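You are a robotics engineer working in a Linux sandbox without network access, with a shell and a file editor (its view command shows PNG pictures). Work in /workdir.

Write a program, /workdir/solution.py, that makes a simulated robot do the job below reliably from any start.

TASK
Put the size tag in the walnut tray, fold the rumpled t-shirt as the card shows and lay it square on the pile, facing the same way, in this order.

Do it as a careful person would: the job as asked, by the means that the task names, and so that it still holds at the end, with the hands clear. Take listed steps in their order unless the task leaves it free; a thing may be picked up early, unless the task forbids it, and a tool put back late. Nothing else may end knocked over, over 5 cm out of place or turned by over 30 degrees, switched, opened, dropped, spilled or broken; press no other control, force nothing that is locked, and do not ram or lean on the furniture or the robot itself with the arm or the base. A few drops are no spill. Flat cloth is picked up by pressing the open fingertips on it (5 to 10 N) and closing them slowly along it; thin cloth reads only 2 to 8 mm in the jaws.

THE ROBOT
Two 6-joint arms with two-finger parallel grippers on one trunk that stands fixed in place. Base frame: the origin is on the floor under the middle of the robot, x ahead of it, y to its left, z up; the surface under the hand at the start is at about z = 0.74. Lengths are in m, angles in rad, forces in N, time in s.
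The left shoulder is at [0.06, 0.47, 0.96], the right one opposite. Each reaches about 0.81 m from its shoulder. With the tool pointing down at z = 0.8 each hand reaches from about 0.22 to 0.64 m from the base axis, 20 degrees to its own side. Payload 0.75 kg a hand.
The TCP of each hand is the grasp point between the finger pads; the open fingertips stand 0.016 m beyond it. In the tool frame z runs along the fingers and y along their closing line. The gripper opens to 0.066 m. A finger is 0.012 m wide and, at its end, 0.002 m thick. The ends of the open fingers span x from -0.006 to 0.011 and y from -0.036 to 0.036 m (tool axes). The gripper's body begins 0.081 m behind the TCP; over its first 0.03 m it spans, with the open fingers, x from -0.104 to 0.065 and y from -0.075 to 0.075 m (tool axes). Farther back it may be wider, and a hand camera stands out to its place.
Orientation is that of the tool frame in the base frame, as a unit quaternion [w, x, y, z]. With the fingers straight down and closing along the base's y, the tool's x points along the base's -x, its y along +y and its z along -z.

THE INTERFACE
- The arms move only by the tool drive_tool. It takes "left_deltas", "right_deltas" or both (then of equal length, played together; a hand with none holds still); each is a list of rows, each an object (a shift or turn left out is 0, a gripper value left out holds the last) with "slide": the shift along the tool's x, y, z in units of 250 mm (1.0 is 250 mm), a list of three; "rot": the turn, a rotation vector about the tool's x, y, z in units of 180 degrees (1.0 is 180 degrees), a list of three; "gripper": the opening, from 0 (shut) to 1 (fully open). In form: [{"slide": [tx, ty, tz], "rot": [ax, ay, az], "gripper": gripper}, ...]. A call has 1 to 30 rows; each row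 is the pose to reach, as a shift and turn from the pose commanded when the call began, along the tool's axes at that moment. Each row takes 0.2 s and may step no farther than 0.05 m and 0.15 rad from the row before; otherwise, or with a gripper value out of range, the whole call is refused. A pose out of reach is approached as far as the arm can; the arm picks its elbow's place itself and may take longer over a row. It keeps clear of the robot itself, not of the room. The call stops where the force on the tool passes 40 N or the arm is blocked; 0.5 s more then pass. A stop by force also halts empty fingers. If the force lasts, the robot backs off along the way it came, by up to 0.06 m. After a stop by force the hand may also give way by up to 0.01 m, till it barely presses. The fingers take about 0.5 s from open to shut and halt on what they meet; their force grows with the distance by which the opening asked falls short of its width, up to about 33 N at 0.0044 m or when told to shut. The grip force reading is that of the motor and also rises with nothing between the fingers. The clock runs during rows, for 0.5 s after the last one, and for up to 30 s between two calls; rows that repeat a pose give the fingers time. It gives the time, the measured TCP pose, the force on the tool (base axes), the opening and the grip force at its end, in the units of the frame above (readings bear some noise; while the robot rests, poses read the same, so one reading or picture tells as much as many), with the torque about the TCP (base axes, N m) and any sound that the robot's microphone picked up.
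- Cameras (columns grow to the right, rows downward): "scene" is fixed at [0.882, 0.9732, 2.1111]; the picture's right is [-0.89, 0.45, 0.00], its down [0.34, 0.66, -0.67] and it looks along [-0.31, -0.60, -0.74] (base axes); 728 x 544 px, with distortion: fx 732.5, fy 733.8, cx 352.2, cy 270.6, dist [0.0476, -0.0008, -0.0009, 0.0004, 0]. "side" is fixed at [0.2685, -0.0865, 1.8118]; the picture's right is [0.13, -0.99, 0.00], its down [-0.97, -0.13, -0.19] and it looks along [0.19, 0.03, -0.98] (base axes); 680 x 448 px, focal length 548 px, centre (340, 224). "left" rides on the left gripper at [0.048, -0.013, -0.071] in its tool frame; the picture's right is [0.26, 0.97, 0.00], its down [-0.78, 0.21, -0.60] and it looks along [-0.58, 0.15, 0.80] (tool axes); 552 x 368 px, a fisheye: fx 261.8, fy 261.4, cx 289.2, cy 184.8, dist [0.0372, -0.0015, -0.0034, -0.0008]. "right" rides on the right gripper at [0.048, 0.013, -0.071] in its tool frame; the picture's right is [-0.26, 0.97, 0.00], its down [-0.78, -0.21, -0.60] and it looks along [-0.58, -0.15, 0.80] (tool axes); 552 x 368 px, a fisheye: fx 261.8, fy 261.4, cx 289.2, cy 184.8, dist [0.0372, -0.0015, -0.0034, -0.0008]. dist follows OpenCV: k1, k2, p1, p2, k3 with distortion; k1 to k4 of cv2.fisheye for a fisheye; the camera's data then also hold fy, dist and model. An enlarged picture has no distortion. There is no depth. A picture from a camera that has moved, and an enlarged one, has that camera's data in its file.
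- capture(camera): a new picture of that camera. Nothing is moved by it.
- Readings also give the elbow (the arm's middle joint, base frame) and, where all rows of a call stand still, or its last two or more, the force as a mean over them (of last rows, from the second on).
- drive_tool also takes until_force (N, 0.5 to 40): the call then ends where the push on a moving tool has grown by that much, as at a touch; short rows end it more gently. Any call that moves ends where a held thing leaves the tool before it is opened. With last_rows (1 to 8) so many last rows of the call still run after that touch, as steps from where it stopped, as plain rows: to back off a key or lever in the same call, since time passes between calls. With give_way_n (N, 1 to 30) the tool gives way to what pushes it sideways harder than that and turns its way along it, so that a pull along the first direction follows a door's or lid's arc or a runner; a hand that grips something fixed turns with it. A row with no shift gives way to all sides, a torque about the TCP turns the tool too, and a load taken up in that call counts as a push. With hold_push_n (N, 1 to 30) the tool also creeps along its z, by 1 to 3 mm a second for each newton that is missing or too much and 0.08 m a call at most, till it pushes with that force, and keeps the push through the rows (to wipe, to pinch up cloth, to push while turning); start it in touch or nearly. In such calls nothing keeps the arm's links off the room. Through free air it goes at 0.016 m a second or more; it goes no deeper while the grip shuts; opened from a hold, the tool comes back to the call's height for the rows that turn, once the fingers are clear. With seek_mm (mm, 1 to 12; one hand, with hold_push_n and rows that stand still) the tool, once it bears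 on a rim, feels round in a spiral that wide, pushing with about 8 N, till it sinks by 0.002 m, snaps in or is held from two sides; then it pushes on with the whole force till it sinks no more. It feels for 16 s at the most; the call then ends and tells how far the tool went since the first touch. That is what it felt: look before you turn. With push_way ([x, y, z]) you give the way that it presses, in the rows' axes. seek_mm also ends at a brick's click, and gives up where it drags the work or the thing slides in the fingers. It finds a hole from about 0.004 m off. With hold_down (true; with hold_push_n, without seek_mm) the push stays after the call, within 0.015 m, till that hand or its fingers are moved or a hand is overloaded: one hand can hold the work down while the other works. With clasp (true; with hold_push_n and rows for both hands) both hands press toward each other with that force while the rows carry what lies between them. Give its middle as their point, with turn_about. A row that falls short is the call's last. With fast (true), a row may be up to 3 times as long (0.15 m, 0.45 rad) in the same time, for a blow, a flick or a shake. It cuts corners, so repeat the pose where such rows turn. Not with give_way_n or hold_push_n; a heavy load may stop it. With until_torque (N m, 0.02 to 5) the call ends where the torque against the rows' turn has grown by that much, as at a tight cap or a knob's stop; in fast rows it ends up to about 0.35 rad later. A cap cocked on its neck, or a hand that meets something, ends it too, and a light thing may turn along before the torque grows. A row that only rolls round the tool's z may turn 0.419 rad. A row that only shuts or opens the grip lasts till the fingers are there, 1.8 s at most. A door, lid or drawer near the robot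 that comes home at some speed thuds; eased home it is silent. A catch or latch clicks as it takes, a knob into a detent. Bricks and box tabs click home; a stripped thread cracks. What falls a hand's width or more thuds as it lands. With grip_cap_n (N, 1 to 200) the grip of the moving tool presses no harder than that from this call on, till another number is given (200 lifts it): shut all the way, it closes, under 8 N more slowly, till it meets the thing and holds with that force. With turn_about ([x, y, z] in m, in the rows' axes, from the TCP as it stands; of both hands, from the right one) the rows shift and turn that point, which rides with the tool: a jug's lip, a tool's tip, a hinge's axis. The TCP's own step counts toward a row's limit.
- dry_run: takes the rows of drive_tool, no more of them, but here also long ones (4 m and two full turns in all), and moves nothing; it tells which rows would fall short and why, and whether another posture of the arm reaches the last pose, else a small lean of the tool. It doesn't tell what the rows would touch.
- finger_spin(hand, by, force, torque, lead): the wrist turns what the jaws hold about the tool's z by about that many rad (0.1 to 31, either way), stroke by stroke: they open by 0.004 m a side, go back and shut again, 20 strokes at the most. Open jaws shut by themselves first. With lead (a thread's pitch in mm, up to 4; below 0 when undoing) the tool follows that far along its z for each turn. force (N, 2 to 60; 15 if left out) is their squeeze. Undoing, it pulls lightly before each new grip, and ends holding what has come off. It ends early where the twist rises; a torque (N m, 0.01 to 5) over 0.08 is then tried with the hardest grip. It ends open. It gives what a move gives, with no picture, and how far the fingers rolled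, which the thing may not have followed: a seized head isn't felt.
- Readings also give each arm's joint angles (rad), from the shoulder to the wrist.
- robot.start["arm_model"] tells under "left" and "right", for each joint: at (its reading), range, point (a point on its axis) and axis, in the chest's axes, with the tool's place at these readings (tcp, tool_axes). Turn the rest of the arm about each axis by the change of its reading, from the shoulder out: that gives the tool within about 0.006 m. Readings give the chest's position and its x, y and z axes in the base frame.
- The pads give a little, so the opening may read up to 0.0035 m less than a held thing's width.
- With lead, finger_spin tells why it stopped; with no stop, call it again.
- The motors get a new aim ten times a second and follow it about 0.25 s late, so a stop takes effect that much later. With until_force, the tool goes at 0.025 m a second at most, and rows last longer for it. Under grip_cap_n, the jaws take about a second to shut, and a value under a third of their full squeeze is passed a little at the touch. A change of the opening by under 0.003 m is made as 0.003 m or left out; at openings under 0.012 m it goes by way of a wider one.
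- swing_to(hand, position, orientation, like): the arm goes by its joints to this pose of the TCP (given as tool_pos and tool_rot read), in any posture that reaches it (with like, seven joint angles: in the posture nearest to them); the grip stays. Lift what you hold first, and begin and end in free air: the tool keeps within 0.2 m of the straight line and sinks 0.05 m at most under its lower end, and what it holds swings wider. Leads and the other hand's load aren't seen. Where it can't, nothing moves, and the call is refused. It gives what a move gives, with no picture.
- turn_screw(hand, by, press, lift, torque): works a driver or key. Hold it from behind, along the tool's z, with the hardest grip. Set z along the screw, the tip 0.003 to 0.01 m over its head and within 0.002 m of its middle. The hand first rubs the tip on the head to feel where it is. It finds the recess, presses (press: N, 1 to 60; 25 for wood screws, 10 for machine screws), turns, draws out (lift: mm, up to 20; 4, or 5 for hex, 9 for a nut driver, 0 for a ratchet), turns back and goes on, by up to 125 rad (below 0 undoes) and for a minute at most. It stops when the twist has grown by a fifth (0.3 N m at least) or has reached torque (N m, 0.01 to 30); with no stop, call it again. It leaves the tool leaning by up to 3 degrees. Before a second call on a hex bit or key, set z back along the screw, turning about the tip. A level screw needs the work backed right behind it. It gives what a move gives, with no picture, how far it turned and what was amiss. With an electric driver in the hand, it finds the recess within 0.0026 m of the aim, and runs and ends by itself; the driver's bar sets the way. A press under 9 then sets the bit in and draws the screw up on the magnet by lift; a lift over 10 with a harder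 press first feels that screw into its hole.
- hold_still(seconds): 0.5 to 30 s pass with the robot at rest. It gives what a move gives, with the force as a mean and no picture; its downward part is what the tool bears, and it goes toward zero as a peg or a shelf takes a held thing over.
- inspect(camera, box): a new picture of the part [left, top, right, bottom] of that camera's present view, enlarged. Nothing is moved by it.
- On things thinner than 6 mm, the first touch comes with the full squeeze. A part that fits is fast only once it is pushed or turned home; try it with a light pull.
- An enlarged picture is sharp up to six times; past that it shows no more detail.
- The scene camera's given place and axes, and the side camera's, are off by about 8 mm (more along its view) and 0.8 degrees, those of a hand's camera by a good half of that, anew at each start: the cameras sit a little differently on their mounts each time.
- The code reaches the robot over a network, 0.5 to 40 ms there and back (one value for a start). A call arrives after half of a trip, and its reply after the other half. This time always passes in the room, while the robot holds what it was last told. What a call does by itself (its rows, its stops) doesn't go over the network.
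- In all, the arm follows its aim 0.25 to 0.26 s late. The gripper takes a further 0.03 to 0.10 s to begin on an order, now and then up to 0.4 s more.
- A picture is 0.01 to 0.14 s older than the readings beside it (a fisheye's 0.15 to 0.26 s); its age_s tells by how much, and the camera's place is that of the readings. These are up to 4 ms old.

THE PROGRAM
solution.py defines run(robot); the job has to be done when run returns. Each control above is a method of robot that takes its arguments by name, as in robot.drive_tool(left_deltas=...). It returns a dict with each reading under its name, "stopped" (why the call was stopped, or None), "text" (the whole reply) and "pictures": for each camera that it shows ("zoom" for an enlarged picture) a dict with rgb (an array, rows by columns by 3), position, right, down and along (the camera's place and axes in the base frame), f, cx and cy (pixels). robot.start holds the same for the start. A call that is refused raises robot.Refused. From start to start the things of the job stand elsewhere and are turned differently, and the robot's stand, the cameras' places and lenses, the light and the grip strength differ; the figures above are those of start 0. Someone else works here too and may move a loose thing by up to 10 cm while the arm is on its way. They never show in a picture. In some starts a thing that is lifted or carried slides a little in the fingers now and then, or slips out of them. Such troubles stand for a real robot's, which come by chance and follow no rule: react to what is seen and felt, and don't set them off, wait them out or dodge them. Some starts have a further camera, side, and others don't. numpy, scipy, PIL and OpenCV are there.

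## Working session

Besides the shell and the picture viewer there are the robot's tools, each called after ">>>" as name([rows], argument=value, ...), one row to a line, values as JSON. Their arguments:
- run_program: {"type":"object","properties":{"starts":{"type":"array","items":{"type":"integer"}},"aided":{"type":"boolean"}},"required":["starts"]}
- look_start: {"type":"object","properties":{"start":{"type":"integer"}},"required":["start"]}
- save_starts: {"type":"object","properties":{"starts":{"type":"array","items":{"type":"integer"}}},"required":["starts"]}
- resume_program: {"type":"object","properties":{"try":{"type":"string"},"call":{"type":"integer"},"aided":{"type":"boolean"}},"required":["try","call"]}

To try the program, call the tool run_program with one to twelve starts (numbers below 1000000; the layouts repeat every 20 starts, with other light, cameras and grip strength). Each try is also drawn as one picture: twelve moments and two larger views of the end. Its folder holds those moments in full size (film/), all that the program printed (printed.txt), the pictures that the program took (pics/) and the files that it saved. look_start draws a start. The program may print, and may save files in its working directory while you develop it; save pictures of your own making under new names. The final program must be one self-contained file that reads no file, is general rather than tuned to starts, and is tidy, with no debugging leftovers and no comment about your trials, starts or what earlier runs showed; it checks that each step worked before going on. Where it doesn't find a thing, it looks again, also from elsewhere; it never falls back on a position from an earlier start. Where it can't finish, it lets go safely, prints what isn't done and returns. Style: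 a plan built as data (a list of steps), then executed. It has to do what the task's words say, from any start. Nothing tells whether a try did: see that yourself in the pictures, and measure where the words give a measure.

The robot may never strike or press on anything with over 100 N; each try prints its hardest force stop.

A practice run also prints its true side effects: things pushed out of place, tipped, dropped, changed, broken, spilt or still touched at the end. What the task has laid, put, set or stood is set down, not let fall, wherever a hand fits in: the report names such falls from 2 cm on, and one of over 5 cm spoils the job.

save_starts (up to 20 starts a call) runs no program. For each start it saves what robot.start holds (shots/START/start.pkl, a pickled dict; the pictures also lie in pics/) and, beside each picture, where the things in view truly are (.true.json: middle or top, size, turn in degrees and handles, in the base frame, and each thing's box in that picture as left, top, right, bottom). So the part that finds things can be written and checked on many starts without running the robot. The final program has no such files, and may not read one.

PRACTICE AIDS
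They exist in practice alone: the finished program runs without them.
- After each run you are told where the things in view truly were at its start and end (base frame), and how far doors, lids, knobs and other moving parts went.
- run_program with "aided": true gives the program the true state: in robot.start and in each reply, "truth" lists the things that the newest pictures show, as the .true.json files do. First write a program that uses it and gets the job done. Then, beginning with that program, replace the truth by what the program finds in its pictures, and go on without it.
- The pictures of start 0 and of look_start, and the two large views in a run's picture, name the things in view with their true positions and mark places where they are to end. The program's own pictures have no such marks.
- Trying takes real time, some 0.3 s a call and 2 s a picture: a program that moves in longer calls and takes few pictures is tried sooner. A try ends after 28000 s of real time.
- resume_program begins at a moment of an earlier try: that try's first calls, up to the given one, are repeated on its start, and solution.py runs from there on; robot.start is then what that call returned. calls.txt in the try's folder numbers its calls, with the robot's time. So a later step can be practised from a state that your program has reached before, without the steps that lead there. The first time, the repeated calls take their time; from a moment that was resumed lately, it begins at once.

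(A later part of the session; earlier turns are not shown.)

```bash
cd /workdir/dev; cat parts/55_scene.py parts/36_shirt.py parts/99_dev.py
```

```text
# ---------------------------------------------------------------- keeping track


class Scene:
    """Where things were last seen, and the ways of looking again."""

    def __init__(self, body):
        self.body, self.eyes, self.surveys = body, None, 0
        self.edge = self.left_end = self.card = None
        self.tag = self.tray = self.pile = self.heap = self.shirt = None
        self.tag_set_down, self.seam, self.top, self.homes = False, None, None, {}

    def views(self, stations):
        """A picture from each of some poses, given by hand."""
        body, views = self.body, []
        for poses in stations:
            ways = {h: [poses.get(h, mirrored(h, *PARKED))] for h in HANDS}
            if not body.move(ways, 1.0, rest=1):
                body.move(ways, 1.0, rest=1)
            body.realign()
            views += [body.view(hand) for hand in poses]
        TRACE("views", views)
        return views

    def both(self, rows, y=0.0):
        return self.views([{hand: mirrored(hand, *row, y) for hand in HANDS} for row in rows])

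    def overhead(self, y):
        near = sum(self.body.aim(hand)[0] for hand in HANDS) < 0.8
        return self.both(OVERHEAD if near else OVERHEAD[::-1], y)

    def close_up(self, xy, z):
        """Two pictures of a place, as steeply as the nearer hand can take them."""
        hand = "left" if xy[1] > 0 else "right"
        bearing, stations = self.body.arms[hand].bearing(xy), []
        tilts = np.array(sorted(np.arange(-0.5, 0.9, 0.05), key=abs))[:, None]
        for yaw in bearing + np.sign(self.body.aim(hand)[3] - bearing + 1e-9) * vec(0.9, -0.7):
            places = xy - 0.25 * np.sin(tilts) * way(bearing) + 0.03 * way(yaw)
            poses = np.c_[places, z + 0.25 * np.cos(tilts), yaw + 0 * tilts, tilts * way(bearing) - 0.25 * way(yaw)]
            stations.append({hand: poses[self.body.fits(hand, poses, 1.0).argmax()]})
        return self.views(stations)

    def chart(self, views, z, xy=None, radius=0.2):
        """The views laid on the plane at height z: about one place, or over all of the table."""
        grid = Grid((0.12, 0.95), (-0.72, 0.6), 0.003) if xy is None else Grid.around(xy, radius)
        return Chart(grid, views, self.eyes, z)

    def survey(self):
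        """Calibrates the arms and finds all things; each time from a little elsewhere."""
        views = self.both(SURVEY, (0.0, -0.04, 0.04)[self.surveys % 3])
        self.surveys += 1
        self.eyes = {hand: Eye([view for view in views if view.hand == hand]) for hand in HANDS}
        calibrate(views, {hand: eye.field for hand, eye in self.eyes.items()})
        chart = self.chart(views, TABLE + 0.002)
        (self.edge, self.left_end), self.card = find_table(chart), find_card(chart)
        if self.card:
            for height in (0.05, 0.12, 0.19, 0.265):
                back = 0.56 * (height - 0.05)
                tier = Box(self.card.world(back / 2, 0), self.card.angle, (0.2 - back, max(self.card.size[1], 0.43)))
                self.body.room["card", height] = (tier, TABLE + height)
        self.put("pile", find_pile(self.chart(views, PILE_TOP - 0.017)), PILE_TOP)
        self.put("tray", find_tray(self.chart(views, TRAY_RIM - 0.004)), TRAY_RIM)
        if self.pile and self.tray:
            heap = chart.grid.blobs(chart.footprint & (self.pile.distance(chart.grid.xy) > 0.015), 0.005)
            if heap:
                self.heap = chart.grid.outline(heap[0])
                self.body.room["heap"] = (Box(chart.grid.xy[heap[0]].mean(0), 0, (0.11, 0.11)), TABLE + 0.1)
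            self.tag = self.tag_in(views)
        TRACE("survey", self.edge, self.left_end, self.card, self.pile, self.tray, self.tag)

    def put(self, name, box, top):
        setattr(self, name, box)
        if box:
            self.body.room[name] = (box, top)

    def support(self, xy):
        """The height of what a small thing at this place rests on."""
        return PILE_TOP if self.pile.distance(xy) < 0 else TRAY_FLOOR if self.tray.distance(xy) < 0 else TABLE

    def tag_in(self, views, xy=None, radius=0.12):
        if xy is None:
            chart = self.chart(views, PILE_TOP + TAG_HEIGHT)
            tag = find_tag(chart, self.pile.distance(chart.grid.xy) < 0)
            chart = self.chart(views, TABLE + TAG_HEIGHT)
            tag = tag or find_tag(chart, chart.grid.xy[..., 0] > self.edge)
            return tag and self.tag_in(views, tag.middle, 0.04)
        chart = self.chart(views, self.support(xy) + TAG_HEIGHT, xy, radius + 0.07)
        tag = find_tag(chart, np.linalg.norm(chart.grid.xy - xy, axis=2) < radius)
        return self.tag_in(views, tag.middle, 0.03) if tag and radius > 0.05 else tag

    def see_tag(self, views=None):
        """Looks for the tag where it should be, and then everywhere."""
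        tag = self.tag_in(views or self.close_up(self.tag.middle, self.support(self.tag.middle)), self.tag.middle)
        if tag is None:
            views = self.both(SURVEY[1::2])
            self.see_tray(views)
            tag = self.tag_in(views)
        if tag is None:
            raise Failed("the size tag is not to be seen")
        self.tag = tag
        TRACE("see", "tag", tag)

    def see_tray(self, views=None):
        """Looks for the tray where it should be, and then everywhere."""
        views = views or self.close_up(self.tray.middle, TRAY_RIM)
        tray = find_tray(self.chart(views, TRAY_RIM - 0.004, self.tray.middle, 0.25))
        tray = tray or find_tray(self.chart(self.both(SURVEY[1::2]), TRAY_RIM - 0.004))
        if tray is None:
            raise Failed("the tray is not to be seen")
        self.put("tray", Box(tray.middle, self.tray.angle + wrap(tray.angle - self.tray.angle, np.pi / 2), TRAY_SIZE), TRAY_RIM)
        TRACE("see", "tray", self.tray)

    def see_pile(self, views=None):
        """Fits the pile's outline anew, and gives the frame of the top shirt's print if that shows."""
        for attempt in range(2):
            views = self.both(SURVEY[1::2]) if attempt else views or self.close_up(self.pile.middle, PILE_TOP)
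            chart = self.chart(views, PILE_TOP - 0.017, self.pile.middle, 0.27)
            grid, usual = chart.grid, self.pile.distance(chart.grid.xy) < 0
            blobs = grid.blobs(grid.opened(chart.cloth, 0.002), 0.02)
            if blobs:
                blob = max(blobs, key=lambda blob: (blob & usual).sum())
                middle = grid.xy[blob].mean(0) if grid.area(blob) < 0.055 else self.pile.middle
                pile = Box(middle, self.pile.angle, PILE_SIZE).fitted(grid.outline(blob))
                if np.abs(pile.size - PILE_SIZE).max() < 0.06:
                    self.put("pile", Box(pile.middle, pile.angle, PILE_SIZE), PILE_TOP)
                    chart = self.chart(views, PILE_TOP, pile.middle)
                    frame, match, _ = find_print(chart, pile.distance(chart.grid.xy) < 0)
                    TRACE("see", "pile", pile, frame, round(match, 2))
                    return frame if match > 0.65 else None
        raise Failed("the pile is not to be seen")

    def see_shirt(self, y):
        """Finds the largest piece of cloth beside the pile, and gives the views."""
        for shift in (0.0, -0.08, 0.08):
            views = self.overhead(y + shift)
            chart = Chart(Grid((0.14, 0.82), (y - 0.42, y + 0.42)), views, self.eyes, TABLE + 0.005)
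            beside = self.pile.distance(chart.grid.xy) > 0.012
            blobs = chart.grid.blobs(chart.grid.opened(chart.cloth & beside, 0.002), 0.012)
            if blobs:
                self.shirt = Shirt(chart, blobs[0])
                TRACE("see", "shirt", self.shirt)
                return views
        raise Failed("the shirt is not to be seen")

    def middle(self):
        """The y about which the shirt is spread."""
        return float(np.clip(self.homes.get("pile", self.pile).rim()[:, 1].max() + 0.22, 0.0, 0.06))

    def farthest(self, y):
        """How far ahead cloth can be laid about this y."""
        if self.card is None:
            return 0.69
        foot = self.card.world(-0.1, vec(-0.5, 0.5) * max(self.card.size[1], 0.43))
        return min(0.69, np.interp([y - 0.15, y + 0.15], foot[:, 1], foot[:, 0]).min() - 0.02)


# ---------------------------------------------------------------- the shirt

# The shirt's own frame: its origin is the back of the neck, "along" runs from the hem up, "across" to the left of that.
HEM, HALF_WIDTH, COLLAR_TIP = -0.415, 0.155, (0.0135, 0.054)
PRINT_MIDDLE = vec(-0.11, 0)
PRINT = [  # the signpost and its caption: along from and to, across from and to, how white
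    (-0.165, -0.1455, -0.049, 0.049, 0.75),
    (-0.14, -0.132, -0.017, 0.017, 1),
    (-0.132, -0.0565, -0.004, 0.004, 1),
    (-0.1065, -0.0875, -0.0235, 0.036, 1),
    (-0.084, -0.063, -0.037, 0.0235, 1),
]


def print_model(points):
    """How white the print is at these points of the shirt's own frame."""
    along, across = np.moveaxis(points, -1, 0)
    depths = [np.minimum(np.minimum(along - a, b - along), np.minimum(across - c, d - across)) for a, b, c, d, _ in PRINT]
    return np.max([white[4] * np.clip(0.5 + depth / 0.005, 0, 1) for depth, white in zip(depths, PRINT)], axis=0)


def find_print(chart, mask):
    """The shirt's own frame as its print tells it, how well the print matches, and how much it is distorted."""
    grid = chart.grid
    green = np.median(chart.green[mask])
    ink = np.float32(np.clip((0.85 * green - chart.green) / (0.6 * green), 0, 1) * (grid.distance(mask) < -0.006))
    ink = cv2.GaussianBlur(ink, (0, 0), 0.001 / grid.cell)
    middle = np.unravel_index(cv2.blur(ink, (int(0.12 / grid.cell),) * 2).argmax(), ink.shape)
    reach = int(0.08 / grid.cell)
    crop = tuple(slice(max(i - 2 * reach, 0), i + 2 * reach) for i in middle)
    offsets = np.dstack(np.mgrid[-reach : reach + 1, -reach : reach + 1]) * grid.cell
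    best = (-np.inf, None, None)
    for angle in np.arange(0, 2 * np.pi, np.pi / 30):
        model = print_model(Box((0, 0), angle).local(offsets) + PRINT_MIDDLE)
        match = cv2.filter2D(ink[crop], -1, np.float32(model - 0.3), borderType=cv2.BORDER_CONSTANT)
        if match.max() > best[0]:
            best = (match.max(), grid.xy[crop][np.unravel_index(match.argmax(), match.shape)], angle)
    points = Grid((-0.064, 0.062), (-0.058, 0.059)).xy.reshape(-1, 2)
    model = print_model(points + PRINT_MIDDLE)
    upright = Box(best[1], best[2]).axes

    def seen(x):
        return grid.read(ink, best[1] + 0.05 * x[:2] + points @ (np.eye(2) + x[2:].reshape(2, 2)) @ upright)

    x = least_squares(lambda x: np.r_[seen(x - 1) - model, 6 * (x[2:] - 1)], np.ones(6), diff_step=0.01, max_nfev=20).x - 1
    (a, b), (c, d) = np.eye(2) + x[2:].reshape(2, 2)
    frame = Box(best[1] + 0.05 * x[:2], wrap(best[2] + np.arctan2(b - c, a + d)))
    match = float(unit(seen(x) - seen(x).mean()) @ unit(model - model.mean()))
    return Box(frame.world(*-PRINT_MIDDLE), frame.angle), match, float(max(abs(a - 1), abs(d - 1), abs(b + c)))


class Shirt:
    """The shirt as it lies just now. Its frame is None unless the print shows."""

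    def __init__(self, chart, mask):
        self.grid, self.mask, self.outline = chart.grid, mask, chart.grid.outline(mask)
        frame, self.match, self.distortion = find_print(chart, mask)
        self.frame = frame if self.match > 0.65 else None
        footprint = self.grid.blobs(self.grid.opened(chart.footprint & (self.grid.distance(mask) < 0.005), 0.002))
        self.tips = find_tips(self.grid, footprint[0] if footprint else mask)

    def __repr__(self):  # DEV
        try:  # DEV
            more = self.frame and (np.round(self.lower_edge(), 4), [round(1000 * self.extent(w)[1]) for w in (-0.08, 0, 0.08, 0.1, 0.12)])  # DEV
        except Failed:  # DEV
            more = "narrow"  # DEV
        return f"Shirt({self.match:.2f} {self.distortion:.2f} {self.frame} {more})"  # DEV

    def covers(self, along, across):
        return bool((self.grid.read(self.mask, self.frame.world(along, across)) > 0.5).all())

    def extent(self, across):
        """From where to where the cloth reaches along the line at this distance from the middle."""
        along = np.arange(-0.5, 0.1, 0.001)
        along = along[self.grid.read(self.mask, self.frame.world(along, across)) > 0.5]
        if len(along) == 0:
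            raise Failed("the shirt is not spread")
        return along[0], along[-1]

    def lower_edge(self, width=0.07):
        """The hem or fold across from the collar: its place, its slope, and how far it strays from straight."""
        across = np.linspace(-width, width, 19)
        along = np.array([self.extent(a)[0] for a in across])
        slope, place = np.polyfit(across, along, 1)
        return place, slope, np.abs(along - slope * across - place).max()

    def collar_tip(self, side):
        points, usual = self.frame.local(self.outline), vec(COLLAR_TIP[0], side * COLLAR_TIP[1])
        near = points[np.linalg.norm(points - usual, axis=1) < 0.025]
        return near[np.argmax(near @ (1, 0.2 * side))] if len(near) else usual

    def shoulder(self, side, across):
        """A spot just inside the shoulder's edge."""
        tip = self.collar_tip(side)
        across = tip[1] + side * (across - COLLAR_TIP[1])
        return self.frame.world(min(self.extent(across)[1], tip[0] - 0.012) - 0.018, across)




def TRACE(*a):  # DEV
    pass  # DEV
```

```bash
cd /workdir/dev; cat parts/10_geometry.py parts/35_find.py; cat wrapper.py bench.py ed.py build.py
```

```text
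"""Puts the size tag in the tray, folds the t-shirt as the card shows and lays it on the pile.

The arms first calibrate themselves from their hand cameras. Every later step looks at the table
from above, acts on what it sees and checks the result.
"""
from collections import Counter, namedtuple
from contextlib import suppress
from itertools import combinations, product

import cv2
import numpy as np
from scipy import ndimage
from scipy.optimize import least_squares, minimize
from scipy.spatial.transform import Rotation

HANDS = ("left", "right")
SIGN = {"left": 1, "right": -1}
TABLE = 0.74
PILE_TOP, PILE_SIZE = TABLE + 0.042, (0.208, 0.18)
TRAY_FLOOR, TRAY_RIM, TRAY_SIZE = TABLE + 0.005, TABLE + 0.022, (0.13, 0.13)
TAG_HEIGHT, TAG_SIZE = 0.018, (0.09, 0.04)
TAG_ZONES = (0.058, 0.022), (0.082, 0.032), TAG_SIZE, (0.106, 0.056)  # its lettering, the bare margin, its brim and what lies around it
UP = np.array([0.0, 0.0, 1.0])


class Failed(Exception):
    """A step can't be finished."""


# ---------------------------------------------------------------- geometry


def vec(*values):
    return np.array(values, float)


def unit(v):
    return np.asarray(v, float) / (np.linalg.norm(v, axis=-1, keepdims=True) + 1e-12)


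def at(xy, z):
    return vec(xy[0], xy[1], z)


def heading(v):
    return float(np.arctan2(v[1], v[0]))


def way(angle):
    return vec(np.cos(angle), np.sin(angle))


def wrap(angle, period=2 * np.pi):
    return (angle + period / 2) % period - period / 2


def turn(rotvec):
    """The rotation matrix of a rotation vector, or one for each row."""
    rotvec = np.asarray(rotvec, float)
    return cv2.Rodrigues(rotvec)[0] if rotvec.ndim == 1 else Rotation.from_rotvec(rotvec).as_matrix()


def rotvec_of(rot):
    return Rotation.from_matrix(rot).as_rotvec()


def from_quaternion(q):
    return Rotation.from_quat(np.roll(q, -1)).as_matrix()


def pose_at(xy, z, yaw, lean=(0.0, 0.0)):
    """A tool pose as six numbers: place, the heading of the hand's front, and the fingers' lean from straight down."""
    return vec(xy[0], xy[1], z, yaw, lean[0], lean[1])


def frame_of(pose):
    lean = turn(pose[..., [5, 4, 3]] * [1, -1, 0])
    return pose[..., :3], lean @ turn(pose[..., 3:4] * UP) @ np.diag([-1.0, 1.0, -1.0])


def pose_of(pos, rot):
    lean = unit(rot[:2, 2]) * np.arccos(np.clip(-rot[2, 2], -1, 1))
    return pose_at(pos, pos[2], heading(-turn([-lean[1], lean[0], 0]) @ rot[:, 0]), lean)


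def level(xy, z, yaw, lean):
    """Poses with both fingertips at height z about xy, the fingers leaning towards the hand's front."""
    yaw, lean = np.broadcast_arrays(yaw, lean)
    ahead = np.c_[np.cos(yaw), np.sin(yaw)]
    height = z + 0.016 * np.cos(lean) + 0.006 * np.abs(np.sin(lean))
    return np.c_[xy - 0.016 * np.sin(lean)[:, None] * ahead, height, yaw, lean[:, None] * ahead]


def shifted(pose, by):
    return pose + np.r_[by, np.zeros(6 - len(by))]


def raised(pose, z):
    return np.r_[pose[:2], z, pose[3:]]


def backed(pose, by):
    """A pose drawn back along its fingers."""
    return shifted(pose, -by * frame_of(pose)[1][:, 2])


def hand_balls(poses, grip):
    """Balls that cover a hand but for its fingertips: their middles at each pose, and their radii."""
    half = 0.033 * grip
    balls = [(0, k * (half + 0.006), -0.035, 0.018) for k in (1, -1)]
    balls += [(0, k * max(half + 0.017, 0.03), -0.082, 0.026) for k in (1, -1)] + [(0, k * 0.06, -0.096, 0.021) for k in (1, -1)]
    balls += [(0, 0, -0.08, 0.033), (0, 0, -0.125, 0.04), (0, 0, -0.2, 0.042), (0.048, 0, -0.078, 0.02), (-0.083, 0, -0.107, 0.032)]
    pos, rot = frame_of(poses)
    return pos[..., None, :] + np.array(balls)[:, :3] @ np.swapaxes(rot, -1, -2), np.array(balls)[:, 3]


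def hands_gap(left, right, grip):
    (a, radii), (b, _) = hand_balls(left, grip), hand_balls(right, grip)
    return (np.linalg.norm(a[..., :, None, :] - b[..., None, :, :], axis=-1) - radii - radii[:, None]).min((-1, -2))


class Arm:
    """One arm's kinematics, with the errors of its joint readings and of its camera's mount."""

    UPPER, FORE, HAND = 0.30594, 0.3, 0.2

    def __init__(self, hand):
        self.shoulder = vec(0.06, 0.47 * SIGN[hand], 0.96)
        self.errors = np.zeros(12)

    def bearing(self, pos):
        return heading(pos[:2] - self.shoulder[:2])

    def forward(self, q):
        waist = turn(UP * q[0])
        upper = waist @ turn([0, q[1], 0])
        fore = upper @ turn([0, q[2], 0])
        rot = fore @ turn(UP * q[3]) @ turn([0, q[4], 0]) @ turn(UP * q[5])
        return self.shoulder + self.UPPER * upper[:, 2] + self.FORE * fore[:, 2] + self.HAND * rot[:, 2], rot

    def inverse(self, pos, rot):
        x, y, z = (pos - self.HAND * rot[..., 2] - self.shoulder).T
        span = np.minimum(np.sqrt(x * x + y * y + z * z), self.UPPER + self.FORE - 1e-6)
        inner = np.arccos((span**2 + self.UPPER**2 - self.FORE**2) / (2 * span * self.UPPER))
        bend = np.arccos((span**2 - self.UPPER**2 - self.FORE**2) / (2 * self.UPPER * self.FORE))
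        waist, upper = np.arctan2(y, x), np.arctan2(np.hypot(x, y), z) - inner
        m = (turn(np.multiply.outer(-upper - bend, (0, 1, 0))) @ turn(np.multiply.outer(-waist, UP)) @ rot).T
        pitch = np.arccos(np.clip(m[2, 2], -1, 1))
        return np.array([waist, upper, bend, np.arctan2(m[2, 1], m[2, 0]), pitch, np.arctan2(m[1, 2], -m[0, 2])]).T

    def true_pose(self, pos, rot):
        pose = pose_of(*self.forward(self.inverse(pos, rot) + self.errors[:6]))
        pose[3] = self.bearing(pose) + wrap(pose[3] - self.bearing(pose))
        return pose

    def frame_to_ask(self, pose):
        return self.forward(self.inverse(*frame_of(pose)) - self.errors[:6])

    def reaches(self, poses):
        q = (self.inverse(*frame_of(poses)) - self.errors[:6]).T
        return (q[1] < 1.375) & (q[2] > 0.34) & (abs(q[3]) < 2.0) & (0.25 < q[4]) & (q[4] < 2.12) & (abs(q[5]) < 2.9)

    def camera(self, view, errors=None):
        """The true place and axes (as rows) of the hand camera that took a view."""
        errors = self.errors if errors is None else errors
        pos, rot = self.forward(view.joints + errors[:6])
        return pos + rot @ (view.mount_place + errors[9:]), view.mount_axes @ (rot @ turn(errors[6:9])).T


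# ---------------------------------------------------------------- finding things


class Box:
    """A rectangle on the table: its middle, the heading of its length, and its length and width."""

    def __init__(self, middle, angle, size=(0, 0)):
        self.middle, self.angle, self.size = np.asarray(middle, float), float(angle), np.asarray(size, float)

    @classmethod
    def about(cls, points):
        middle, size, degrees = cv2.minAreaRect(np.float32(points))
        angle = np.radians(degrees) + (np.pi / 2 if size[0] < size[1] else 0)
        return cls(middle, wrap(angle, np.pi), sorted(size, reverse=True))

    @property
    def axes(self):
        return np.array([way(self.angle), way(self.angle + np.pi / 2)])

    def local(self, points):
        return (np.asarray(points) - self.middle) @ self.axes.T

    def world(self, along, across):
        return self.middle + np.stack(np.broadcast_arrays(along, across), -1) @ self.axes

    def distance(self, points):
        """Signed distance to the outline, positive outside."""
        beyond = np.abs(self.local(points)) - self.size / 2
        return np.linalg.norm(np.maximum(beyond, 0), axis=-1) + np.minimum(beyond.max(-1), 0)

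    def moved(self, middle, angle=None):
        return Box(middle, self.angle if angle is None else angle, self.size)

    def rim(self):
        """The corners and the middles of the sides."""
        return self.world(*(np.array([(1, 1, 1, 0, -1, -1, -1, 0), (1, 0, -1, -1, -1, 0, 1, 1)]) * self.size[:, None] / 2))

    def near(self, other, shift, turning, period=2 * np.pi):
        return np.linalg.norm(self.middle - other.middle) < shift and abs(wrap(self.angle - other.angle, period)) < turning

    def __repr__(self):  # DEV
        return f"Box({self.middle.round(4)}, {np.degrees(self.angle):.1f}, {self.size.round(3)})"  # DEV

    def fitted(self, outline, give=0.003):
        """This box drawn onto an outline, heedless of rounded corners and bits that stick out."""
        start = np.r_[self.middle, self.angle, self.size]
        x = least_squares(lambda x: Box(x[:2], x[2], x[3:]).distance(outline), start, loss="cauchy", f_scale=give).x
        return Box(x[:2], x[2], x[3:])


def commonest(values, width):
    values = np.asarray(values)
    near = np.abs(values[:, None] - values) < width
    return float(np.median(values[near[near.sum(1).argmax()]]))


def find_tray(chart):
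    """The dark reddish square."""
    grid = chart.grid
    wood = chart.seen & (chart.green < -0.09) & (chart.light < -0.25)
    for blob in grid.blobs(grid.opened(ndimage.binary_fill_holes(wood), 0.012), 0.006):
        box = Box.about(grid.outline(blob))
        if 0.1 < box.size[1] and box.size[0] < 0.17 and grid.area(blob) > 0.75 * box.size.prod():
            return box.fitted(grid.outline(blob))
    return None


def find_pile(chart):
    """The green rectangle with a light print on it, its heading towards the collar."""
    grid = chart.grid
    found = []
    for blob in grid.blobs(grid.opened(chart.cloth, 0.002), 0.02):
        outline = grid.outline(blob)
        box = Box.about(outline).fitted(outline)
        found.append((grid.area(blob & ~chart.cloth) - 0.1 * np.abs(box.distance(outline)).mean(), box, outline))
    if not found:
        return None
    _, box, outline = max(found, key=lambda f: f[0])
    along, across = box.local(outline).T
    ends = [(along * end > 0.35 * box.size[0]) & (np.abs(across) < 0.42 * box.size[1]) for end in (1, -1)]
    waviness = [np.std(along[end] - np.polyval(np.polyfit(across[end], along[end], 1), across[end])) for end in ends]
    return box if waviness[0] >= waviness[1] else Box(box.middle, wrap(box.angle + np.pi), box.size)


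def find_tag(chart, within):
    """The light wooden oblong with dark lettering somewhere in a mask, or None."""
    grid = chart.grid
    ground = ndimage.grey_closing(chart.light, size=int(0.015 / grid.cell))
    light = ndimage.binary_erosion(chart.seen, iterations=3) & (chart.green < 0.12) & (chart.blue < 0.06) & (ground > -0.5)
    wood = np.float32(light * np.clip(0.5 - 5 * (chart.blue + chart.green), 0.3, 1))
    ink = np.float32(light * np.clip((ground - chart.light - 0.06) / 0.25, 0, 1))
    points = Grid.around((0, 0), 0.056, 0.0025).xy.reshape(-1, 2)
    shapes = [np.clip(0.5 - Box((0, 0), 0, size).distance(points) / 0.004, 0, 1) for size in TAG_ZONES]
    lettering, margin, brim, around = (zone / zone.sum() for zone in np.diff(shapes, axis=0, prepend=0))

    def match(x):
        places = Box(x[:2], x[2]).world(*points.T)
        return grid.read(ink, places) @ (lettering - margin) + 0.4 * grid.read(wood, places) @ (margin / 2 + brim / 2 - around)

    inky = ndimage.gaussian_filter(ink, 0.012 / grid.cell)
    peaks = (inky == ndimage.maximum_filter(inky, int(0.04 / grid.cell))) & (inky > 0.06) & within
    best = (0.38, None)
    for xy in grid.xy[peaks][np.argsort(-inky[peaks])[:5]]:
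        start = np.array(max(product(*(xy[:, None] + np.arange(-0.016, 0.02, 0.008)), np.arange(0, np.pi, 0.26)), key=match))
        simplex = np.vstack([start, start + np.diag([0.006, 0.006, 0.15])])
        fit = minimize(lambda x: -match(x), start, method="Nelder-Mead", options={"initial_simplex": simplex, "xatol": 0.001, "fatol": 0.001})
        if -fit.fun > best[0]:
            best = (-fit.fun, Box(fit.x[:2], wrap(fit.x[2], np.pi), TAG_SIZE))
    TRACE("tag score", round(float(best[0]), 2))
    return best[1]


def find_tips(grid, mask, arm=0.035):
    """The sharp corners of a mask's outline: place, the heading into the cloth, and their angle."""
    outline = ndimage.gaussian_filter1d(grid.outline(mask), 1.0, axis=0, mode="wrap")
    steps = int(arm / grid.cell / 1.1)
    before, after = unit(np.roll(outline, steps, 0) - outline), unit(np.roll(outline, -steps, 0) - outline)
    inward = unit(before + after)
    angle = np.arccos(np.clip((before * after).sum(1), -1, 1))
    angle[grid.read(mask, outline + 0.01 * inward) < 0.5] = np.pi
    sharpest = (angle == ndimage.minimum_filter1d(angle, 2 * steps + 1, mode="wrap")) & (angle < 2.2)
    return [(outline[i], heading(inward[i]), angle[i]) for i in np.nonzero(sharpest)[0]]


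def straight_edge(points):
    """The line x = slope * y + offset that most of the points lie on, and those points."""
    x, y = np.transpose(points)
    slopes = np.arange(-0.6, 0.61, 0.02)
    offsets = [commonest(x - slope * y, 0.006) for slope in slopes]
    near = np.abs(x - np.outer(slopes, y) - np.c_[offsets]) < 0.007
    on = near[near.sum(1).argmax()]
    return np.polyfit(y[on], x[on], 1), points[on]


def find_table(chart):
    """The table's near edge as x, and its left end as y."""
    xs, ys = chart.grid.xy[:, 0, 0], chart.grid.xy[0, :, 1]
    off = chart.seen & (chart.light < -0.22)
    near = xs[(off.mean(1) > 0.7) & (xs < 0.36)].max(initial=0.17)
    return near, ys[(off[(near < xs) & (xs < 0.6)].mean(0) > 0.85) & (ys > 0.4)].min(initial=0.6)


def find_card(chart):
    """The foot of the white card that stands at the back, its heading away from the robot, or None."""
    grid = chart.grid
    paper = chart.seen & (chart.blue > 0.09) & (chart.green < 0.2) & (chart.light > -0.7) & (grid.xy[..., 0] > 0.5)
    for blob in grid.blobs(grid.opened(ndimage.binary_closing(paper, iterations=3), 0.01), 0.008):
        columns = np.nonzero(blob.any(0) & (np.abs(grid.xy[0, :, 1]) < 0.5))[0]
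        if len(columns) * grid.cell > 0.2:
            (slope, offset), foot = straight_edge(grid.xy[blob.argmax(0)[columns], columns])
            angle, y = -np.arctan(slope), (foot[:, 1].min() + foot[:, 1].max()) / 2
            return Box(vec(slope * y + offset, y) + 0.1 * way(angle), angle, (0.2, np.ptp(foot[:, 1]) / np.cos(angle) + 0.01))
    return None


import sys; sys.path.insert(0,'/workdir/dev')
import numpy as np, core as C
from bench import bench, S, log
def setup(k):
    old=C.Scene.tag_in
    def tag_in(s,views,xy=None,radius=0.12):
        tag=old(s,views,xy,radius); t=S.r.T.get('size tag')
        if t and (xy is None or np.linalg.norm(xy-t['centre'][:2])<radius) and (tag is None or np.linalg.norm(tag.middle-t['centre'][:2])>0.022):
            log('SUBSTITUTE',tag,t['centre'],t['yaw']); tag=C.Box(t['centre'][:2],np.radians(t['yaw']),C.TAG_SIZE)
        return tag
    C.Scene.tag_in=tag_in
def run(robot): bench(robot,setup)
"""dev wrapper: runs core.run with logging, saved views and (when aided) truth beside the estimates"""
import os, pickle, time, copy, traceback, builtins, numpy as np, cv2
import core as C
from devkit import log, Spy, startno
class S: step='start'; n=0; r=None; scene=None
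def short(t):
    if t is None: return None
    if 'own_corners' in t: return f"own {t['own_corners']} neck {t['neck']} top {t['top_z']} corners {t['corners']}"
    return f"{t['centre']} yaw {t['yaw']} tilt {t.get('tilt')}"
def pack(v):
    w=copy.copy(v); w.rgb=cv2.imencode('.jpg',v.rgb,[cv2.IMWRITE_JPEG_QUALITY,96,cv2.IMWRITE_JPEG_SAMPLING_FACTOR,cv2.IMWRITE_JPEG_SAMPLING_FACTOR_444])[1]; return w
def trace(*a):
    T=S.r.T
    if a[0]=='views':
        if a[1]:
            S.n+=1; S.last=f'v{S.n:02d}_{S.step}'
            if S.step=='survey': S.pending=(S.last,a[1])
            else: pickle.dump(([pack(v) for v in a[1]],dict(T)),open(S.last+'.pkl','wb'))
        return
    if a[0]=='survey': pickle.dump(([pack(v) for v in S.pending[1]],dict(T)),open(S.pending[0]+'.pkl','wb'))
    if a[0]=='step': S.step=a[1]
    if a[0]=='see':
        names={'tag':['size tag'],'hover':['size tag'],'tray':['walnut tray','size tag'],'pile':['top','bottom'],'shirt':['shirt'],'laid':['shirt','top']}[a[1]]
        log(*a,S.last,'| truth',*[short(T.get(n)) for n in names]); return
    log(*a)
def bench(robot,setup=None):
    T0=time.time(); S.r=Spy(robot); C.TRACE=trace; C.print=lambda *a:(log('PRINT',*a),builtins.print(*a))
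    try:
        if setup: setup(startno())
        C.run(S.r)
    except Exception: log('CRASH',traceback.format_exc()); builtins.print('CRASH')
    log('real',round(time.time()-T0))
import glob
def path(f): return glob.glob(f'/workdir/dev/parts/{f}*')[0] if f[0].isdigit() else f
def sub(f,a,b):
    f=path(f); s=open(f).read(); assert s.count(a)>=1,(f,a); open(f,'w').write(s.replace(a,b,1))
def between(f,a,b,new):
    f=path(f); s=open(f).read(); i=s.index(a); j=s.index(b,i+1) if b else len(s); open(f,'w').write(s[:i]+new+s[j:])
import glob,re,sys
src=''.join(open(f).read() for f in sorted(glob.glob('/workdir/dev/parts/*.py')))
open('/workdir/dev/core.py','w').write(src.rstrip('\n')+'\n')
lines=[l for l in src.split('\n') if not l.lstrip().startswith('TRACE(') and not l.endswith('# DEV')]
out=re.sub(r'\n\n\n+(    )',r'\n\n\1','\n'.join(lines)); out=re.sub(r'\n{4,}','\n\n\n',out).rstrip('\n')+'\n'
compile(out,'final','exec'); open('/workdir/dev/final.py','w').write(out)
```

```bash
cd /workdir/dev; cat parts/20_views.py parts/30_map.py; cat ../solution.py; cat dig.py ms.py
```

```text
# ---------------------------------------------------------------- pictures


class View:
    """A picture from a hand's fisheye camera, with the arm's posture at that moment."""

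    def __init__(self, hand, arm, picture, pos, rot):
        self.hand, self.arm, self.rgb = hand, arm, picture["rgb"]
        self.focal = vec(picture["f"], picture.get("fy", picture["f"]))
        self.centre = vec(picture["cx"], picture["cy"])
        self.lens = np.r_[np.asarray(picture["dist"], float)[3::-1], 1.0]
        self.joints = arm.inverse(pos, rot)
        self.mount_place = rot.T @ (np.asarray(picture["position"]) - pos)
        self.mount_axes = unit(np.array([picture["right"], picture["down"], picture["along"]])) @ rot

    def rays(self, pixels):
        """Directions in the camera's own axes."""
        spread = (np.reshape(pixels, (-1, 2)) - self.centre) / self.focal
        angle = bent = np.linalg.norm(spread, axis=1)
        for _ in range(8):
            angle = bent / np.polyval(self.lens, angle**2)
        return np.c_[unit(spread) * np.sin(angle)[:, None], np.cos(angle)]

    def pixels(self, points):
        place, axes = self.arm.camera(self)
        local = (points - place) @ axes.T
        angle = np.minimum(np.arctan2(np.linalg.norm(local[..., :2], axis=-1), local[..., 2]), 1.5)
        return unit(local[..., :2]) * (angle * np.polyval(self.lens, angle**2))[..., None] * self.focal + self.centre


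def clear_field(views):
    """The part of a hand camera's picture that is free: bounded by the edges that stay put as the hand moves."""
    slopes = []
    for view in views:
        light = np.log(cv2.GaussianBlur(view.rgb.astype(np.float32), (0, 0), 1.2) + 8)
        slopes.append(np.sqrt(sum((slope**2).sum(2) for slope in np.gradient(light, axis=(0, 1)))))
    labels, _ = ndimage.label(np.percentile(slopes, 30, axis=0) > 0.035)
    outlines = (labels > 0) & (np.bincount(labels.ravel())[labels] > 250)
    room = ndimage.distance_transform_edt(~outlines)
    labels, _ = ndimage.label(room > 14)
    widest = labels == np.argmax(np.bincount(labels.ravel())[1:]) + 1
    return ndimage.distance_transform_edt(~widest) < 11


def matched_rays(views, fields):
    """Pairs of sight lines to the same spot: the two views' numbers and the two rays."""
    sift, found = cv2.SIFT_create(1200, contrastThreshold=0.015), []
    for view in views:
        grey = (255 * (cv2.cvtColor(view.rgb, cv2.COLOR_RGB2GRAY) / 255.0) ** 0.6).astype(np.uint8)
        spots, looks = sift.detectAndCompute(grey, fields[view.hand].astype(np.uint8))
        found.append((view.rays([s.pt for s in spots]), unit(np.sqrt(looks))) if len(spots) > 2 else None)
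    pairs = []
    for a, b in combinations([i for i, f in enumerate(found) if f], 2):
        if np.linalg.norm(views[a].arm.camera(views[a])[0] - views[b].arm.camera(views[b])[0]) < 0.04:
            continue
        gaps = np.sqrt(np.maximum(2 - 2 * found[a][1] @ found[b][1].T, 0))
        best, two = gaps.argmin(1), np.partition(gaps, 1, axis=1)
        good = (two[:, 0] < 0.78 * two[:, 1]) & (gaps.argmin(0)[best] == np.arange(len(best)))
        pairs.append(np.c_[np.tile([a, b], (good.sum(), 1)), found[a][0][good], found[b][0][best[good]]])
    pairs = np.vstack(pairs)
    return pairs[:, 0].astype(int), pairs[:, 1].astype(int), pairs[:, 2:5], pairs[:, 5:]


def calibrate(views, fields):
    """Sets the arms' errors so that matched sight lines meet; gives the spots where they do."""
    a, b, ray_a, ray_b = matched_rays(views, fields)
    spread = np.repeat([0.02, 0.008, 0.008, 0.05, 0.02, 0.04, 0.008, 0.0035], [1, 1, 1, 1, 1, 1, 3, 3])
    arm = Arm("left")
    usual = arm.inverse(*frame_of(pose_at((0.45, 0.2), TABLE, -0.6)))  # here the readings' height can be trusted

    def lines(x):
        errors = dict(zip(HANDS, x.reshape(2, 12) * spread))
        places, axes = map(np.array, zip(*(v.arm.camera(v, errors[v.hand]) for v in views)))
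        return places[a], np.einsum("ni,nij->nj", ray_a, axes[a]), places[b], np.einsum("ni,nij->nj", ray_b, axes[b])

    def miss(x):
        from_a, along_a, from_b, along_b = lines(x)
        base = unit(from_b - from_a)
        across_a, across_b = np.cross(base, along_a), np.cross(base, along_b)
        return (across_a * along_b).sum(1) / np.sqrt((across_a**2 + across_b**2).sum(1) + 1e-4)

    def residuals(x, scale):
        m = miss(x) / scale
        heights = [arm.forward(usual + e[:6])[0][2] - TABLE for e in x.reshape(2, 12) * spread]
        return np.r_[0.5 * np.sign(m) * np.sqrt(np.log1p(m * m)), x, np.divide(heights, 0.0003)]

    x = np.zeros(24)
    for gate, scale in ((0.12, 0.02), (0.04, 0.006), (0.012, 0.002)):
        keep = np.abs(miss(x)) < gate
        a, b, ray_a, ray_b = a[keep], b[keep], ray_a[keep], ray_b[keep]
        x = least_squares(residuals, x, args=(scale,), max_nfev=15, ftol=1e-4).x
    for view in views:
        view.arm.errors = x.reshape(2, 12)[HANDS.index(view.hand)] * spread
    from_a, along_a, from_b, along_b = lines(x)
    normal = np.cross(along_a, along_b)
    depth = (np.cross(from_b - from_a, along_b) * normal).sum(1) / ((normal**2).sum(1) + 1e-9)
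    good = (np.abs(miss(x)) < 0.003) & (np.linalg.norm(normal, axis=1) > 0.2) & (depth > 0.05)
    return (from_a + depth[:, None] * along_a)[good]


# ---------------------------------------------------------------- the table from above


class Eye:
    """What is known of one hand camera: its free field, and the table's colour in its pictures."""

    def __init__(self, views):
        self.field = clear_field(views)
        patch = Grid((0.32, 0.6), (-0.6, 0.6), 0.01)
        samples = []
        for view in views:
            colour, seen = patch.sample(view, self.tints(view), TABLE, self.field)
            colour = colour[seen > 0.6]
            samples.append(colour[colour[:, 2] > np.percentile(colour[:, 2], 40)] if len(colour) else colour)
        self.table = np.median(np.vstack(samples), axis=0)

    @staticmethod
    def tints(view):
        """Per pixel, as logarithms: green over red, blue over green, and brightness."""
        red, green, blue = np.moveaxis(np.log(cv2.GaussianBlur(view.rgb.astype(np.float32), (0, 0), 0.7) + 8), 2, 0)
        return np.dstack([green - red, blue - green, (red + green + blue) / 3])


class Grid:
    """Square cells over a part of the table; rows run along x, columns along y."""

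    def __init__(self, xs, ys, cell=0.002):
        self.cell, self.origin = cell, vec(xs[0], ys[0])
        self.xy = np.dstack(np.meshgrid(np.arange(*xs, cell), np.arange(*ys, cell), indexing="ij"))

    @classmethod
    def around(cls, xy, radius, cell=0.002):
        return cls((xy[0] - radius, xy[0] + radius), (xy[1] - radius, xy[1] + radius), cell)

    def sample(self, view, image, z, field):
        """An image laid on the plane at height z, and how steeply each cell is seen (0: not at all)."""
        points = np.dstack([self.xy, np.full(self.xy.shape[:2], z)])
        u, v = np.moveaxis(view.pixels(points).astype(np.float32), 2, 0)
        inside = cv2.remap(field.astype(np.float32), u, v, cv2.INTER_LINEAR) > 0.99
        return cv2.remap(image, u, v, cv2.INTER_LINEAR), inside * unit(view.arm.camera(view)[0] - points)[..., 2]

    def read(self, layer, points):
        index = np.moveaxis((np.asarray(points) - self.origin) / self.cell, -1, 0)
        return ndimage.map_coordinates(layer.astype(np.float32), index.reshape(2, -1), order=1, mode="nearest").reshape(index.shape[1:])

    def opened(self, mask, radius):
        size = 2 * int(round(radius / self.cell)) + 1
        disc = cv2.getStructuringElement(cv2.MORPH_ELLIPSE, (size, size))
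        return cv2.morphologyEx(mask.astype(np.uint8), cv2.MORPH_OPEN, disc) > 0

    def distance(self, mask):
        """Signed distance to a mask's outline, positive outside."""
        outside, inside = ndimage.distance_transform_edt(~mask), ndimage.distance_transform_edt(mask)
        return np.where(mask, 0.5 - inside, outside - 0.5) * self.cell

    def blobs(self, mask, least=0.0):
        """The mask's connected parts of at least that area, largest first, their holes filled."""
        labels, count = ndimage.label(mask)
        areas = np.bincount(labels.ravel(), minlength=count + 1)[1:] * self.cell**2
        return [ndimage.binary_fill_holes(labels == i + 1) for i in np.argsort(-areas) if areas[i] >= least]

    def outline(self, mask):
        contours, _ = cv2.findContours(mask.astype(np.uint8), cv2.RETR_EXTERNAL, cv2.CHAIN_APPROX_NONE)
        return max(contours, key=len)[:, 0, ::-1] * self.cell + self.origin

    def area(self, mask):
        return mask.sum() * self.cell**2


class Chart:
    """Several views laid on one plane. Colours are given against the table's."""

    def __init__(self, grid, views, eyes, z):
        self.grid, layers, steep = grid, [], []
        for view in views:
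            eye = eyes[view.hand]
            layer, seen = grid.sample(view, eye.tints(view), z, eye.field)
            layers.append(layer - eye.table)
            steep.append(np.where(seen > 0.5, seen, 0))
        layers, steep = np.array(layers), np.array(steep)
        weights = steep**12
        self.seen = steep.max(0) > 0
        self.green, self.blue, self.light = np.moveaxis((layers * weights[..., None]).sum(0) / (weights.sum(0)[..., None] + 1e-12), 2, 0)
        self.least_green = np.where(steep > 0, layers[..., 0], np.inf).min(0)
        self.cloth = self.seen & (self.green > 0.24)
        self.footprint = self.seen & (self.least_green > 0.18)


import sys; sys.path.insert(0,'/workdir/dev')
from devkit import *
import core as C
def truth(r):
    r.capture(camera='scene'); T=r.T
    return [Box(T[k]['centre'][:2],np.radians(T[k]['yaw']+90),(0.229,0.189)) for k in ('top','bottom')]
def note(r,b,tag):
    t,m=truth(r); p=b.pose('right'); tip=p[:3]+0.016*frame_of(p)[1][:,2]
    log(' D',tag,*np.round(np.r_[tip,p[3],t.middle,t.angle,m.middle,m.angle],4),*b.state['right_force'])
def stroke(r,b,kind,k,slant,spin,length,beside,lean=0.3,z=0.015):
    """k: direction index in the pile's frame, in 45 degree steps"""
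    t,m=truth(r); P=Box((t.middle+m.middle)/2,m.angle+wrap(t.angle-m.angle)/2,(0.215,0.183)); h='right'; facing=P.angle+k*np.pi/4
    if k%2: c=P.world(-np.sign(np.cos(k*np.pi/4))*0.1075,-np.sign(np.sin(k*np.pi/4))*0.0915)+0.033*way(facing)
    else: c=P.middle-P.size[(k//2)%2]/2*way(facing)+beside*way(facing+np.pi/2)
    travel=heading(P.middle-c)+slant if k%2 else facing+slant
    n=int(length/0.01); turns=spin*0.01*np.arange(n+1); mids=P.middle+np.cumsum([(0,0)]+[0.01*way(travel+a) for a in turns[1:]],axis=0)
    places=np.array([mid+turn(UP*a)[:2,:2]@(c-P.middle) for mid,a in zip(mids,turns)])
    be=b.arms[h].bearing(c); best=None
    for flip in (0,1):
        for ln in (lean,0.15,0.0,-0.12,0.55):
            poses=level(places,TABLE+z,turns+be+wrap(facing+flip*np.pi-be),ln*(1-2*flip)); start=shifted(poses[0],-0.035*way(facing)*(1.5 if k%2 else 1))
            ok=b.fits(h,np.vstack([start,poses]),1.0); cnt=np.argmin(np.r_[ok,False])
            if best is None or cnt>best[0]+2: best=(cnt,poses,start,ln,flip)
    cnt,poses,start,ln,flip=best; log('S',kind,k,slant,spin,length,beside,'lean',ln,flip,'rows',cnt-1,'of',n+1,'pile',P,'travel',round(np.degrees(travel)))
    if cnt<5: return
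    poses=poses[:cnt-1]; b.move({h:[raised(start,0.885)]},1.0); b.arrive(h,start); dz=b.aim(h)[2]-start[2]; note(r,b,0)
    for i in range(0,len(poses),3):
        ok=b.move({h:list(shifted(poses[max(i-2,0):i+1],dz*UP))},step=0.03); note(r,b,i+1)
        if not ok: break
    away=shifted(b.aim(h),-0.025*way(facing)); b.move({h:[away,raised(away,0.885)]})
def drag(r,b,along,across,depth,shift):
    t,m=truth(r); h='right'; xy=t.world(along,across); P=pinch_poses(b,{h:(xy,heading(shift))},PILE_TOP,1.0); log('S drag',along,across,depth,shift,'pile',t)
    b.move({h:[raised(P[h],0.9)]},1.0); b.arrive(h,shifted(P[h],0.004*UP)); note(r,b,0); a=shifted(b.aim(h),-(depth+0.004)*UP); b.nudge({h:a}); note(r,b,1)
    for f in (0.33,0.67,1): b.move({h:[shifted(a,f*np.array(shift))]},step=0.02); note(r,b,f)
    b.move({h:[raised(b.aim(h),0.9)]})
T={
 0:[('s',2,0.3,0,0.15,0),('s',6,0.3,0,0.15,0),('s',2,0.15,0,0.15,0),('s',6,-0.3,0,0.15,0),('d',-0.075,-0.03,0.008,(-0.06,0.0))],
 5:[('c',3,0,0,0.15,0),('c',7,0,0,0.15,0),('c',3,-0.2,0,0.15,0),('c',7,-0.2,0,0.15,0),('d',0.07,-0.03,0.014,(0.0,0.08))],
 9:[('c',3,0,0,0.18,0),('c',7,0,0,0.15,0),('c',3,0.2,0,0.15,0),('c',7,0.2,0,0.15,0)],
 17:[('c',3,0,-2,0.18,0),('c',7,0,2,0.18,0),('c',3,0,2,0.15,0),('c',7,0,-2,0.15,0)],
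 18:[('c',3,0,1,0.18,0),('c',7,-0.2,-1,0.15,0),('s',2,0.3,0,0.15,-0.028),('s',6,0.3,0,0.15,-0.028)],
 4:[('c',3,0,0,0.15,0),('c',7,-0.2,0,0.15,0),('s',4,0,0,0.09,0.04),('d',-0.075,-0.03,0.014,(-0.09,0.0))],
 8:[('d',-0.075,-0.03,0.005,(-0.06,0.03)),('d',0.07,-0.03,0.02,(0.0,0.08)),('s',6,0,4,0.12,-0.02),('s',2,0,-4,0.15,0.02)],
 19:[('s',2,0,6,0.12,-0.04),('s',6,0,-6,0.12,0.04),('s',2,0,4,0.12,0),('s',6,0,-4,0.12,0)],
 16:[('s',2,0.3,0,0.24,-0.028),('s',6,0.45,0,0.21,-0.044),('s',2,-0.3,0,0.21,0.028),('s',0,0,0,0.09,0)],
 13:[('s',2,0,0,0.15,0.03),('s',6,0,0,0.15,0.03),('c',1,0,0,0.12,0),('c',5,0,0,0.12,0)],
 7:[('s',2,0.15,-3,0.18,0),('s',6,0.15,3,0.18,0),('s',2,-0.15,-3,0.15,0),('s',6,-0.15,3,0.15,0)],
 6:[('c',1,0,0,0.12,0),('c',5,0,0,0.09,0),('s',0,0.2,0,0.09,0),('s',4,-0.2,0,0.09,0)],
}
@guarded
def run(r):
    C.TRACE=lambda *a:None
    b=Body(r); sc=Scene(b); sc.survey(); log('pile',sc.pile,truth(r)); b.room.pop('pile'); b.room.pop('heap',None); sc.views([{}])
    for t in T[startno()%20]:
        try: drag(r,b,*t[1:]) if t[0]=='d' else stroke(r,b,*t)
        except Failed as e: log('FAILED',e)
import sys,re
def clean(l):
    l=l.replace('array','').replace('np.float64','').replace('np.float32','').replace(', [0. 0.]','').replace(', [0.208 0.18 ]','').replace(', [0.09 0.04]','').replace(', [0.13 0.13]','')
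    l=re.sub(r'-?\d*\.\d{4,}(e-?\d+)?',lambda m:'%.3f'%float(m[0]),l); l=re.sub(r"[()\[\]{}',:]|Box|Shirt",' ',l); return re.sub(r'\s+',' ',re.sub(r'(?<!\d)0\.','.',l)).strip()
def digest(r,steps):
    out=[]; st=None
    for l in open(f'/workdir/runs/{r}/log.txt'):
        if l.startswith('step'): st=l.split()[1]
        if steps and st not in steps: continue
        if l.startswith('step'): out.append(f'\n {st}@{float(l.split()[2]):.0f}')
        elif l.startswith('result'): out.append('OK' if 'True' in l else 'FAIL')
        elif l.startswith('pinch'): out.append('p'+'/'.join(str(round(float(v)*1000,1)) for v in re.findall(r"': \(([\d.]+),",l)))
        elif l.startswith('draped'): out.append('d'+('' if 'True' in l else '!')+'/'.join(str(round(float(v)*1000,1)) for v in re.search(r'\[(.*?)\]',l)[1].split(',')))
        elif l.startswith('see'):
            a,t=l.split('| truth')
            if 'own' in t: t='top '+re.search(r'top ([\d.]+)',t)[1]
            out.append(clean(a[4:]+'T '+t.replace('yaw','').replace('tilt 0','')))
        elif l.startswith('tag score'): out.append('s'+l.split()[-1])
        elif l.startswith(('  note','  STOP')): out.append('<'+l.strip()[:120]+'>')
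        elif l.startswith('push '): out.append(clean(l.split('goal')[0]))
        elif l.startswith(('press','poses','corners','real')): pass
        else: out.append(clean(l))
    print(r,' '.join(out))
if __name__=='__main__':
    for k in sys.argv[3:]: digest(f'{sys.argv[1]}_start{k}',[] if sys.argv[2]=='all' else sys.argv[2].split(','))
from pk import *
def shirt_of(r,f,z=0.752):
    V,T=load(f); ch=C.Chart(C.Grid((0.14,0.82),(-0.36,0.48)),V,eyes_of(r),z); P=C.Box(T['top']['centre'][:2],np.radians(T['top']['yaw']+90),(0.229,0.189))
    b=ch.grid.blobs(ch.grid.opened(ch.cloth&(P.distance(ch.grid.xy)>0.008),0.002),0.012)[0]; return C.Shirt(ch,b),T
if __name__=='__main__':
  for k in sys.argv[2:]:
    r=f'{sys.argv[1]}_start{k}'; out=k
    F=files(r,['side'])
    if F:
        s,T=shirt_of(r,F[-1])
        if s.frame:
            w=np.arange(-0.2,0,0.001); out+=' side '+str([int(1000*w[s.grid.read(s.mask,s.frame.world(a,w))>0.5][0]) for a in (-0.04,-0.08,-0.12,-0.15,-0.18)])+' z%d'%(1000*(T['shirt']['top_z']-0.74))
    for f,V,T in list(looks(r,['lay']))[:1]+list(looks(r,['pile']))[-1:]:
        B=C.Box(T['top']['centre'][:2],np.radians(T['top']['yaw']+90)); c=B.local(np.array(T['shirt']['corners'])[:,:2]); c=c[np.argsort(np.arctan2(c[:,1],c[:,0]))]
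        out+=' | '+' '.join('%d,%d'%tuple(1000*p) for p in c)+' mid %d,%d'%tuple(1000*B.local(T['shirt']['centre'][:2]))+' z%d'%(1000*(T['shirt']['top_z']-0.782))+' open %.2f'%T['shirt']['lies_open']
    print(out)
```

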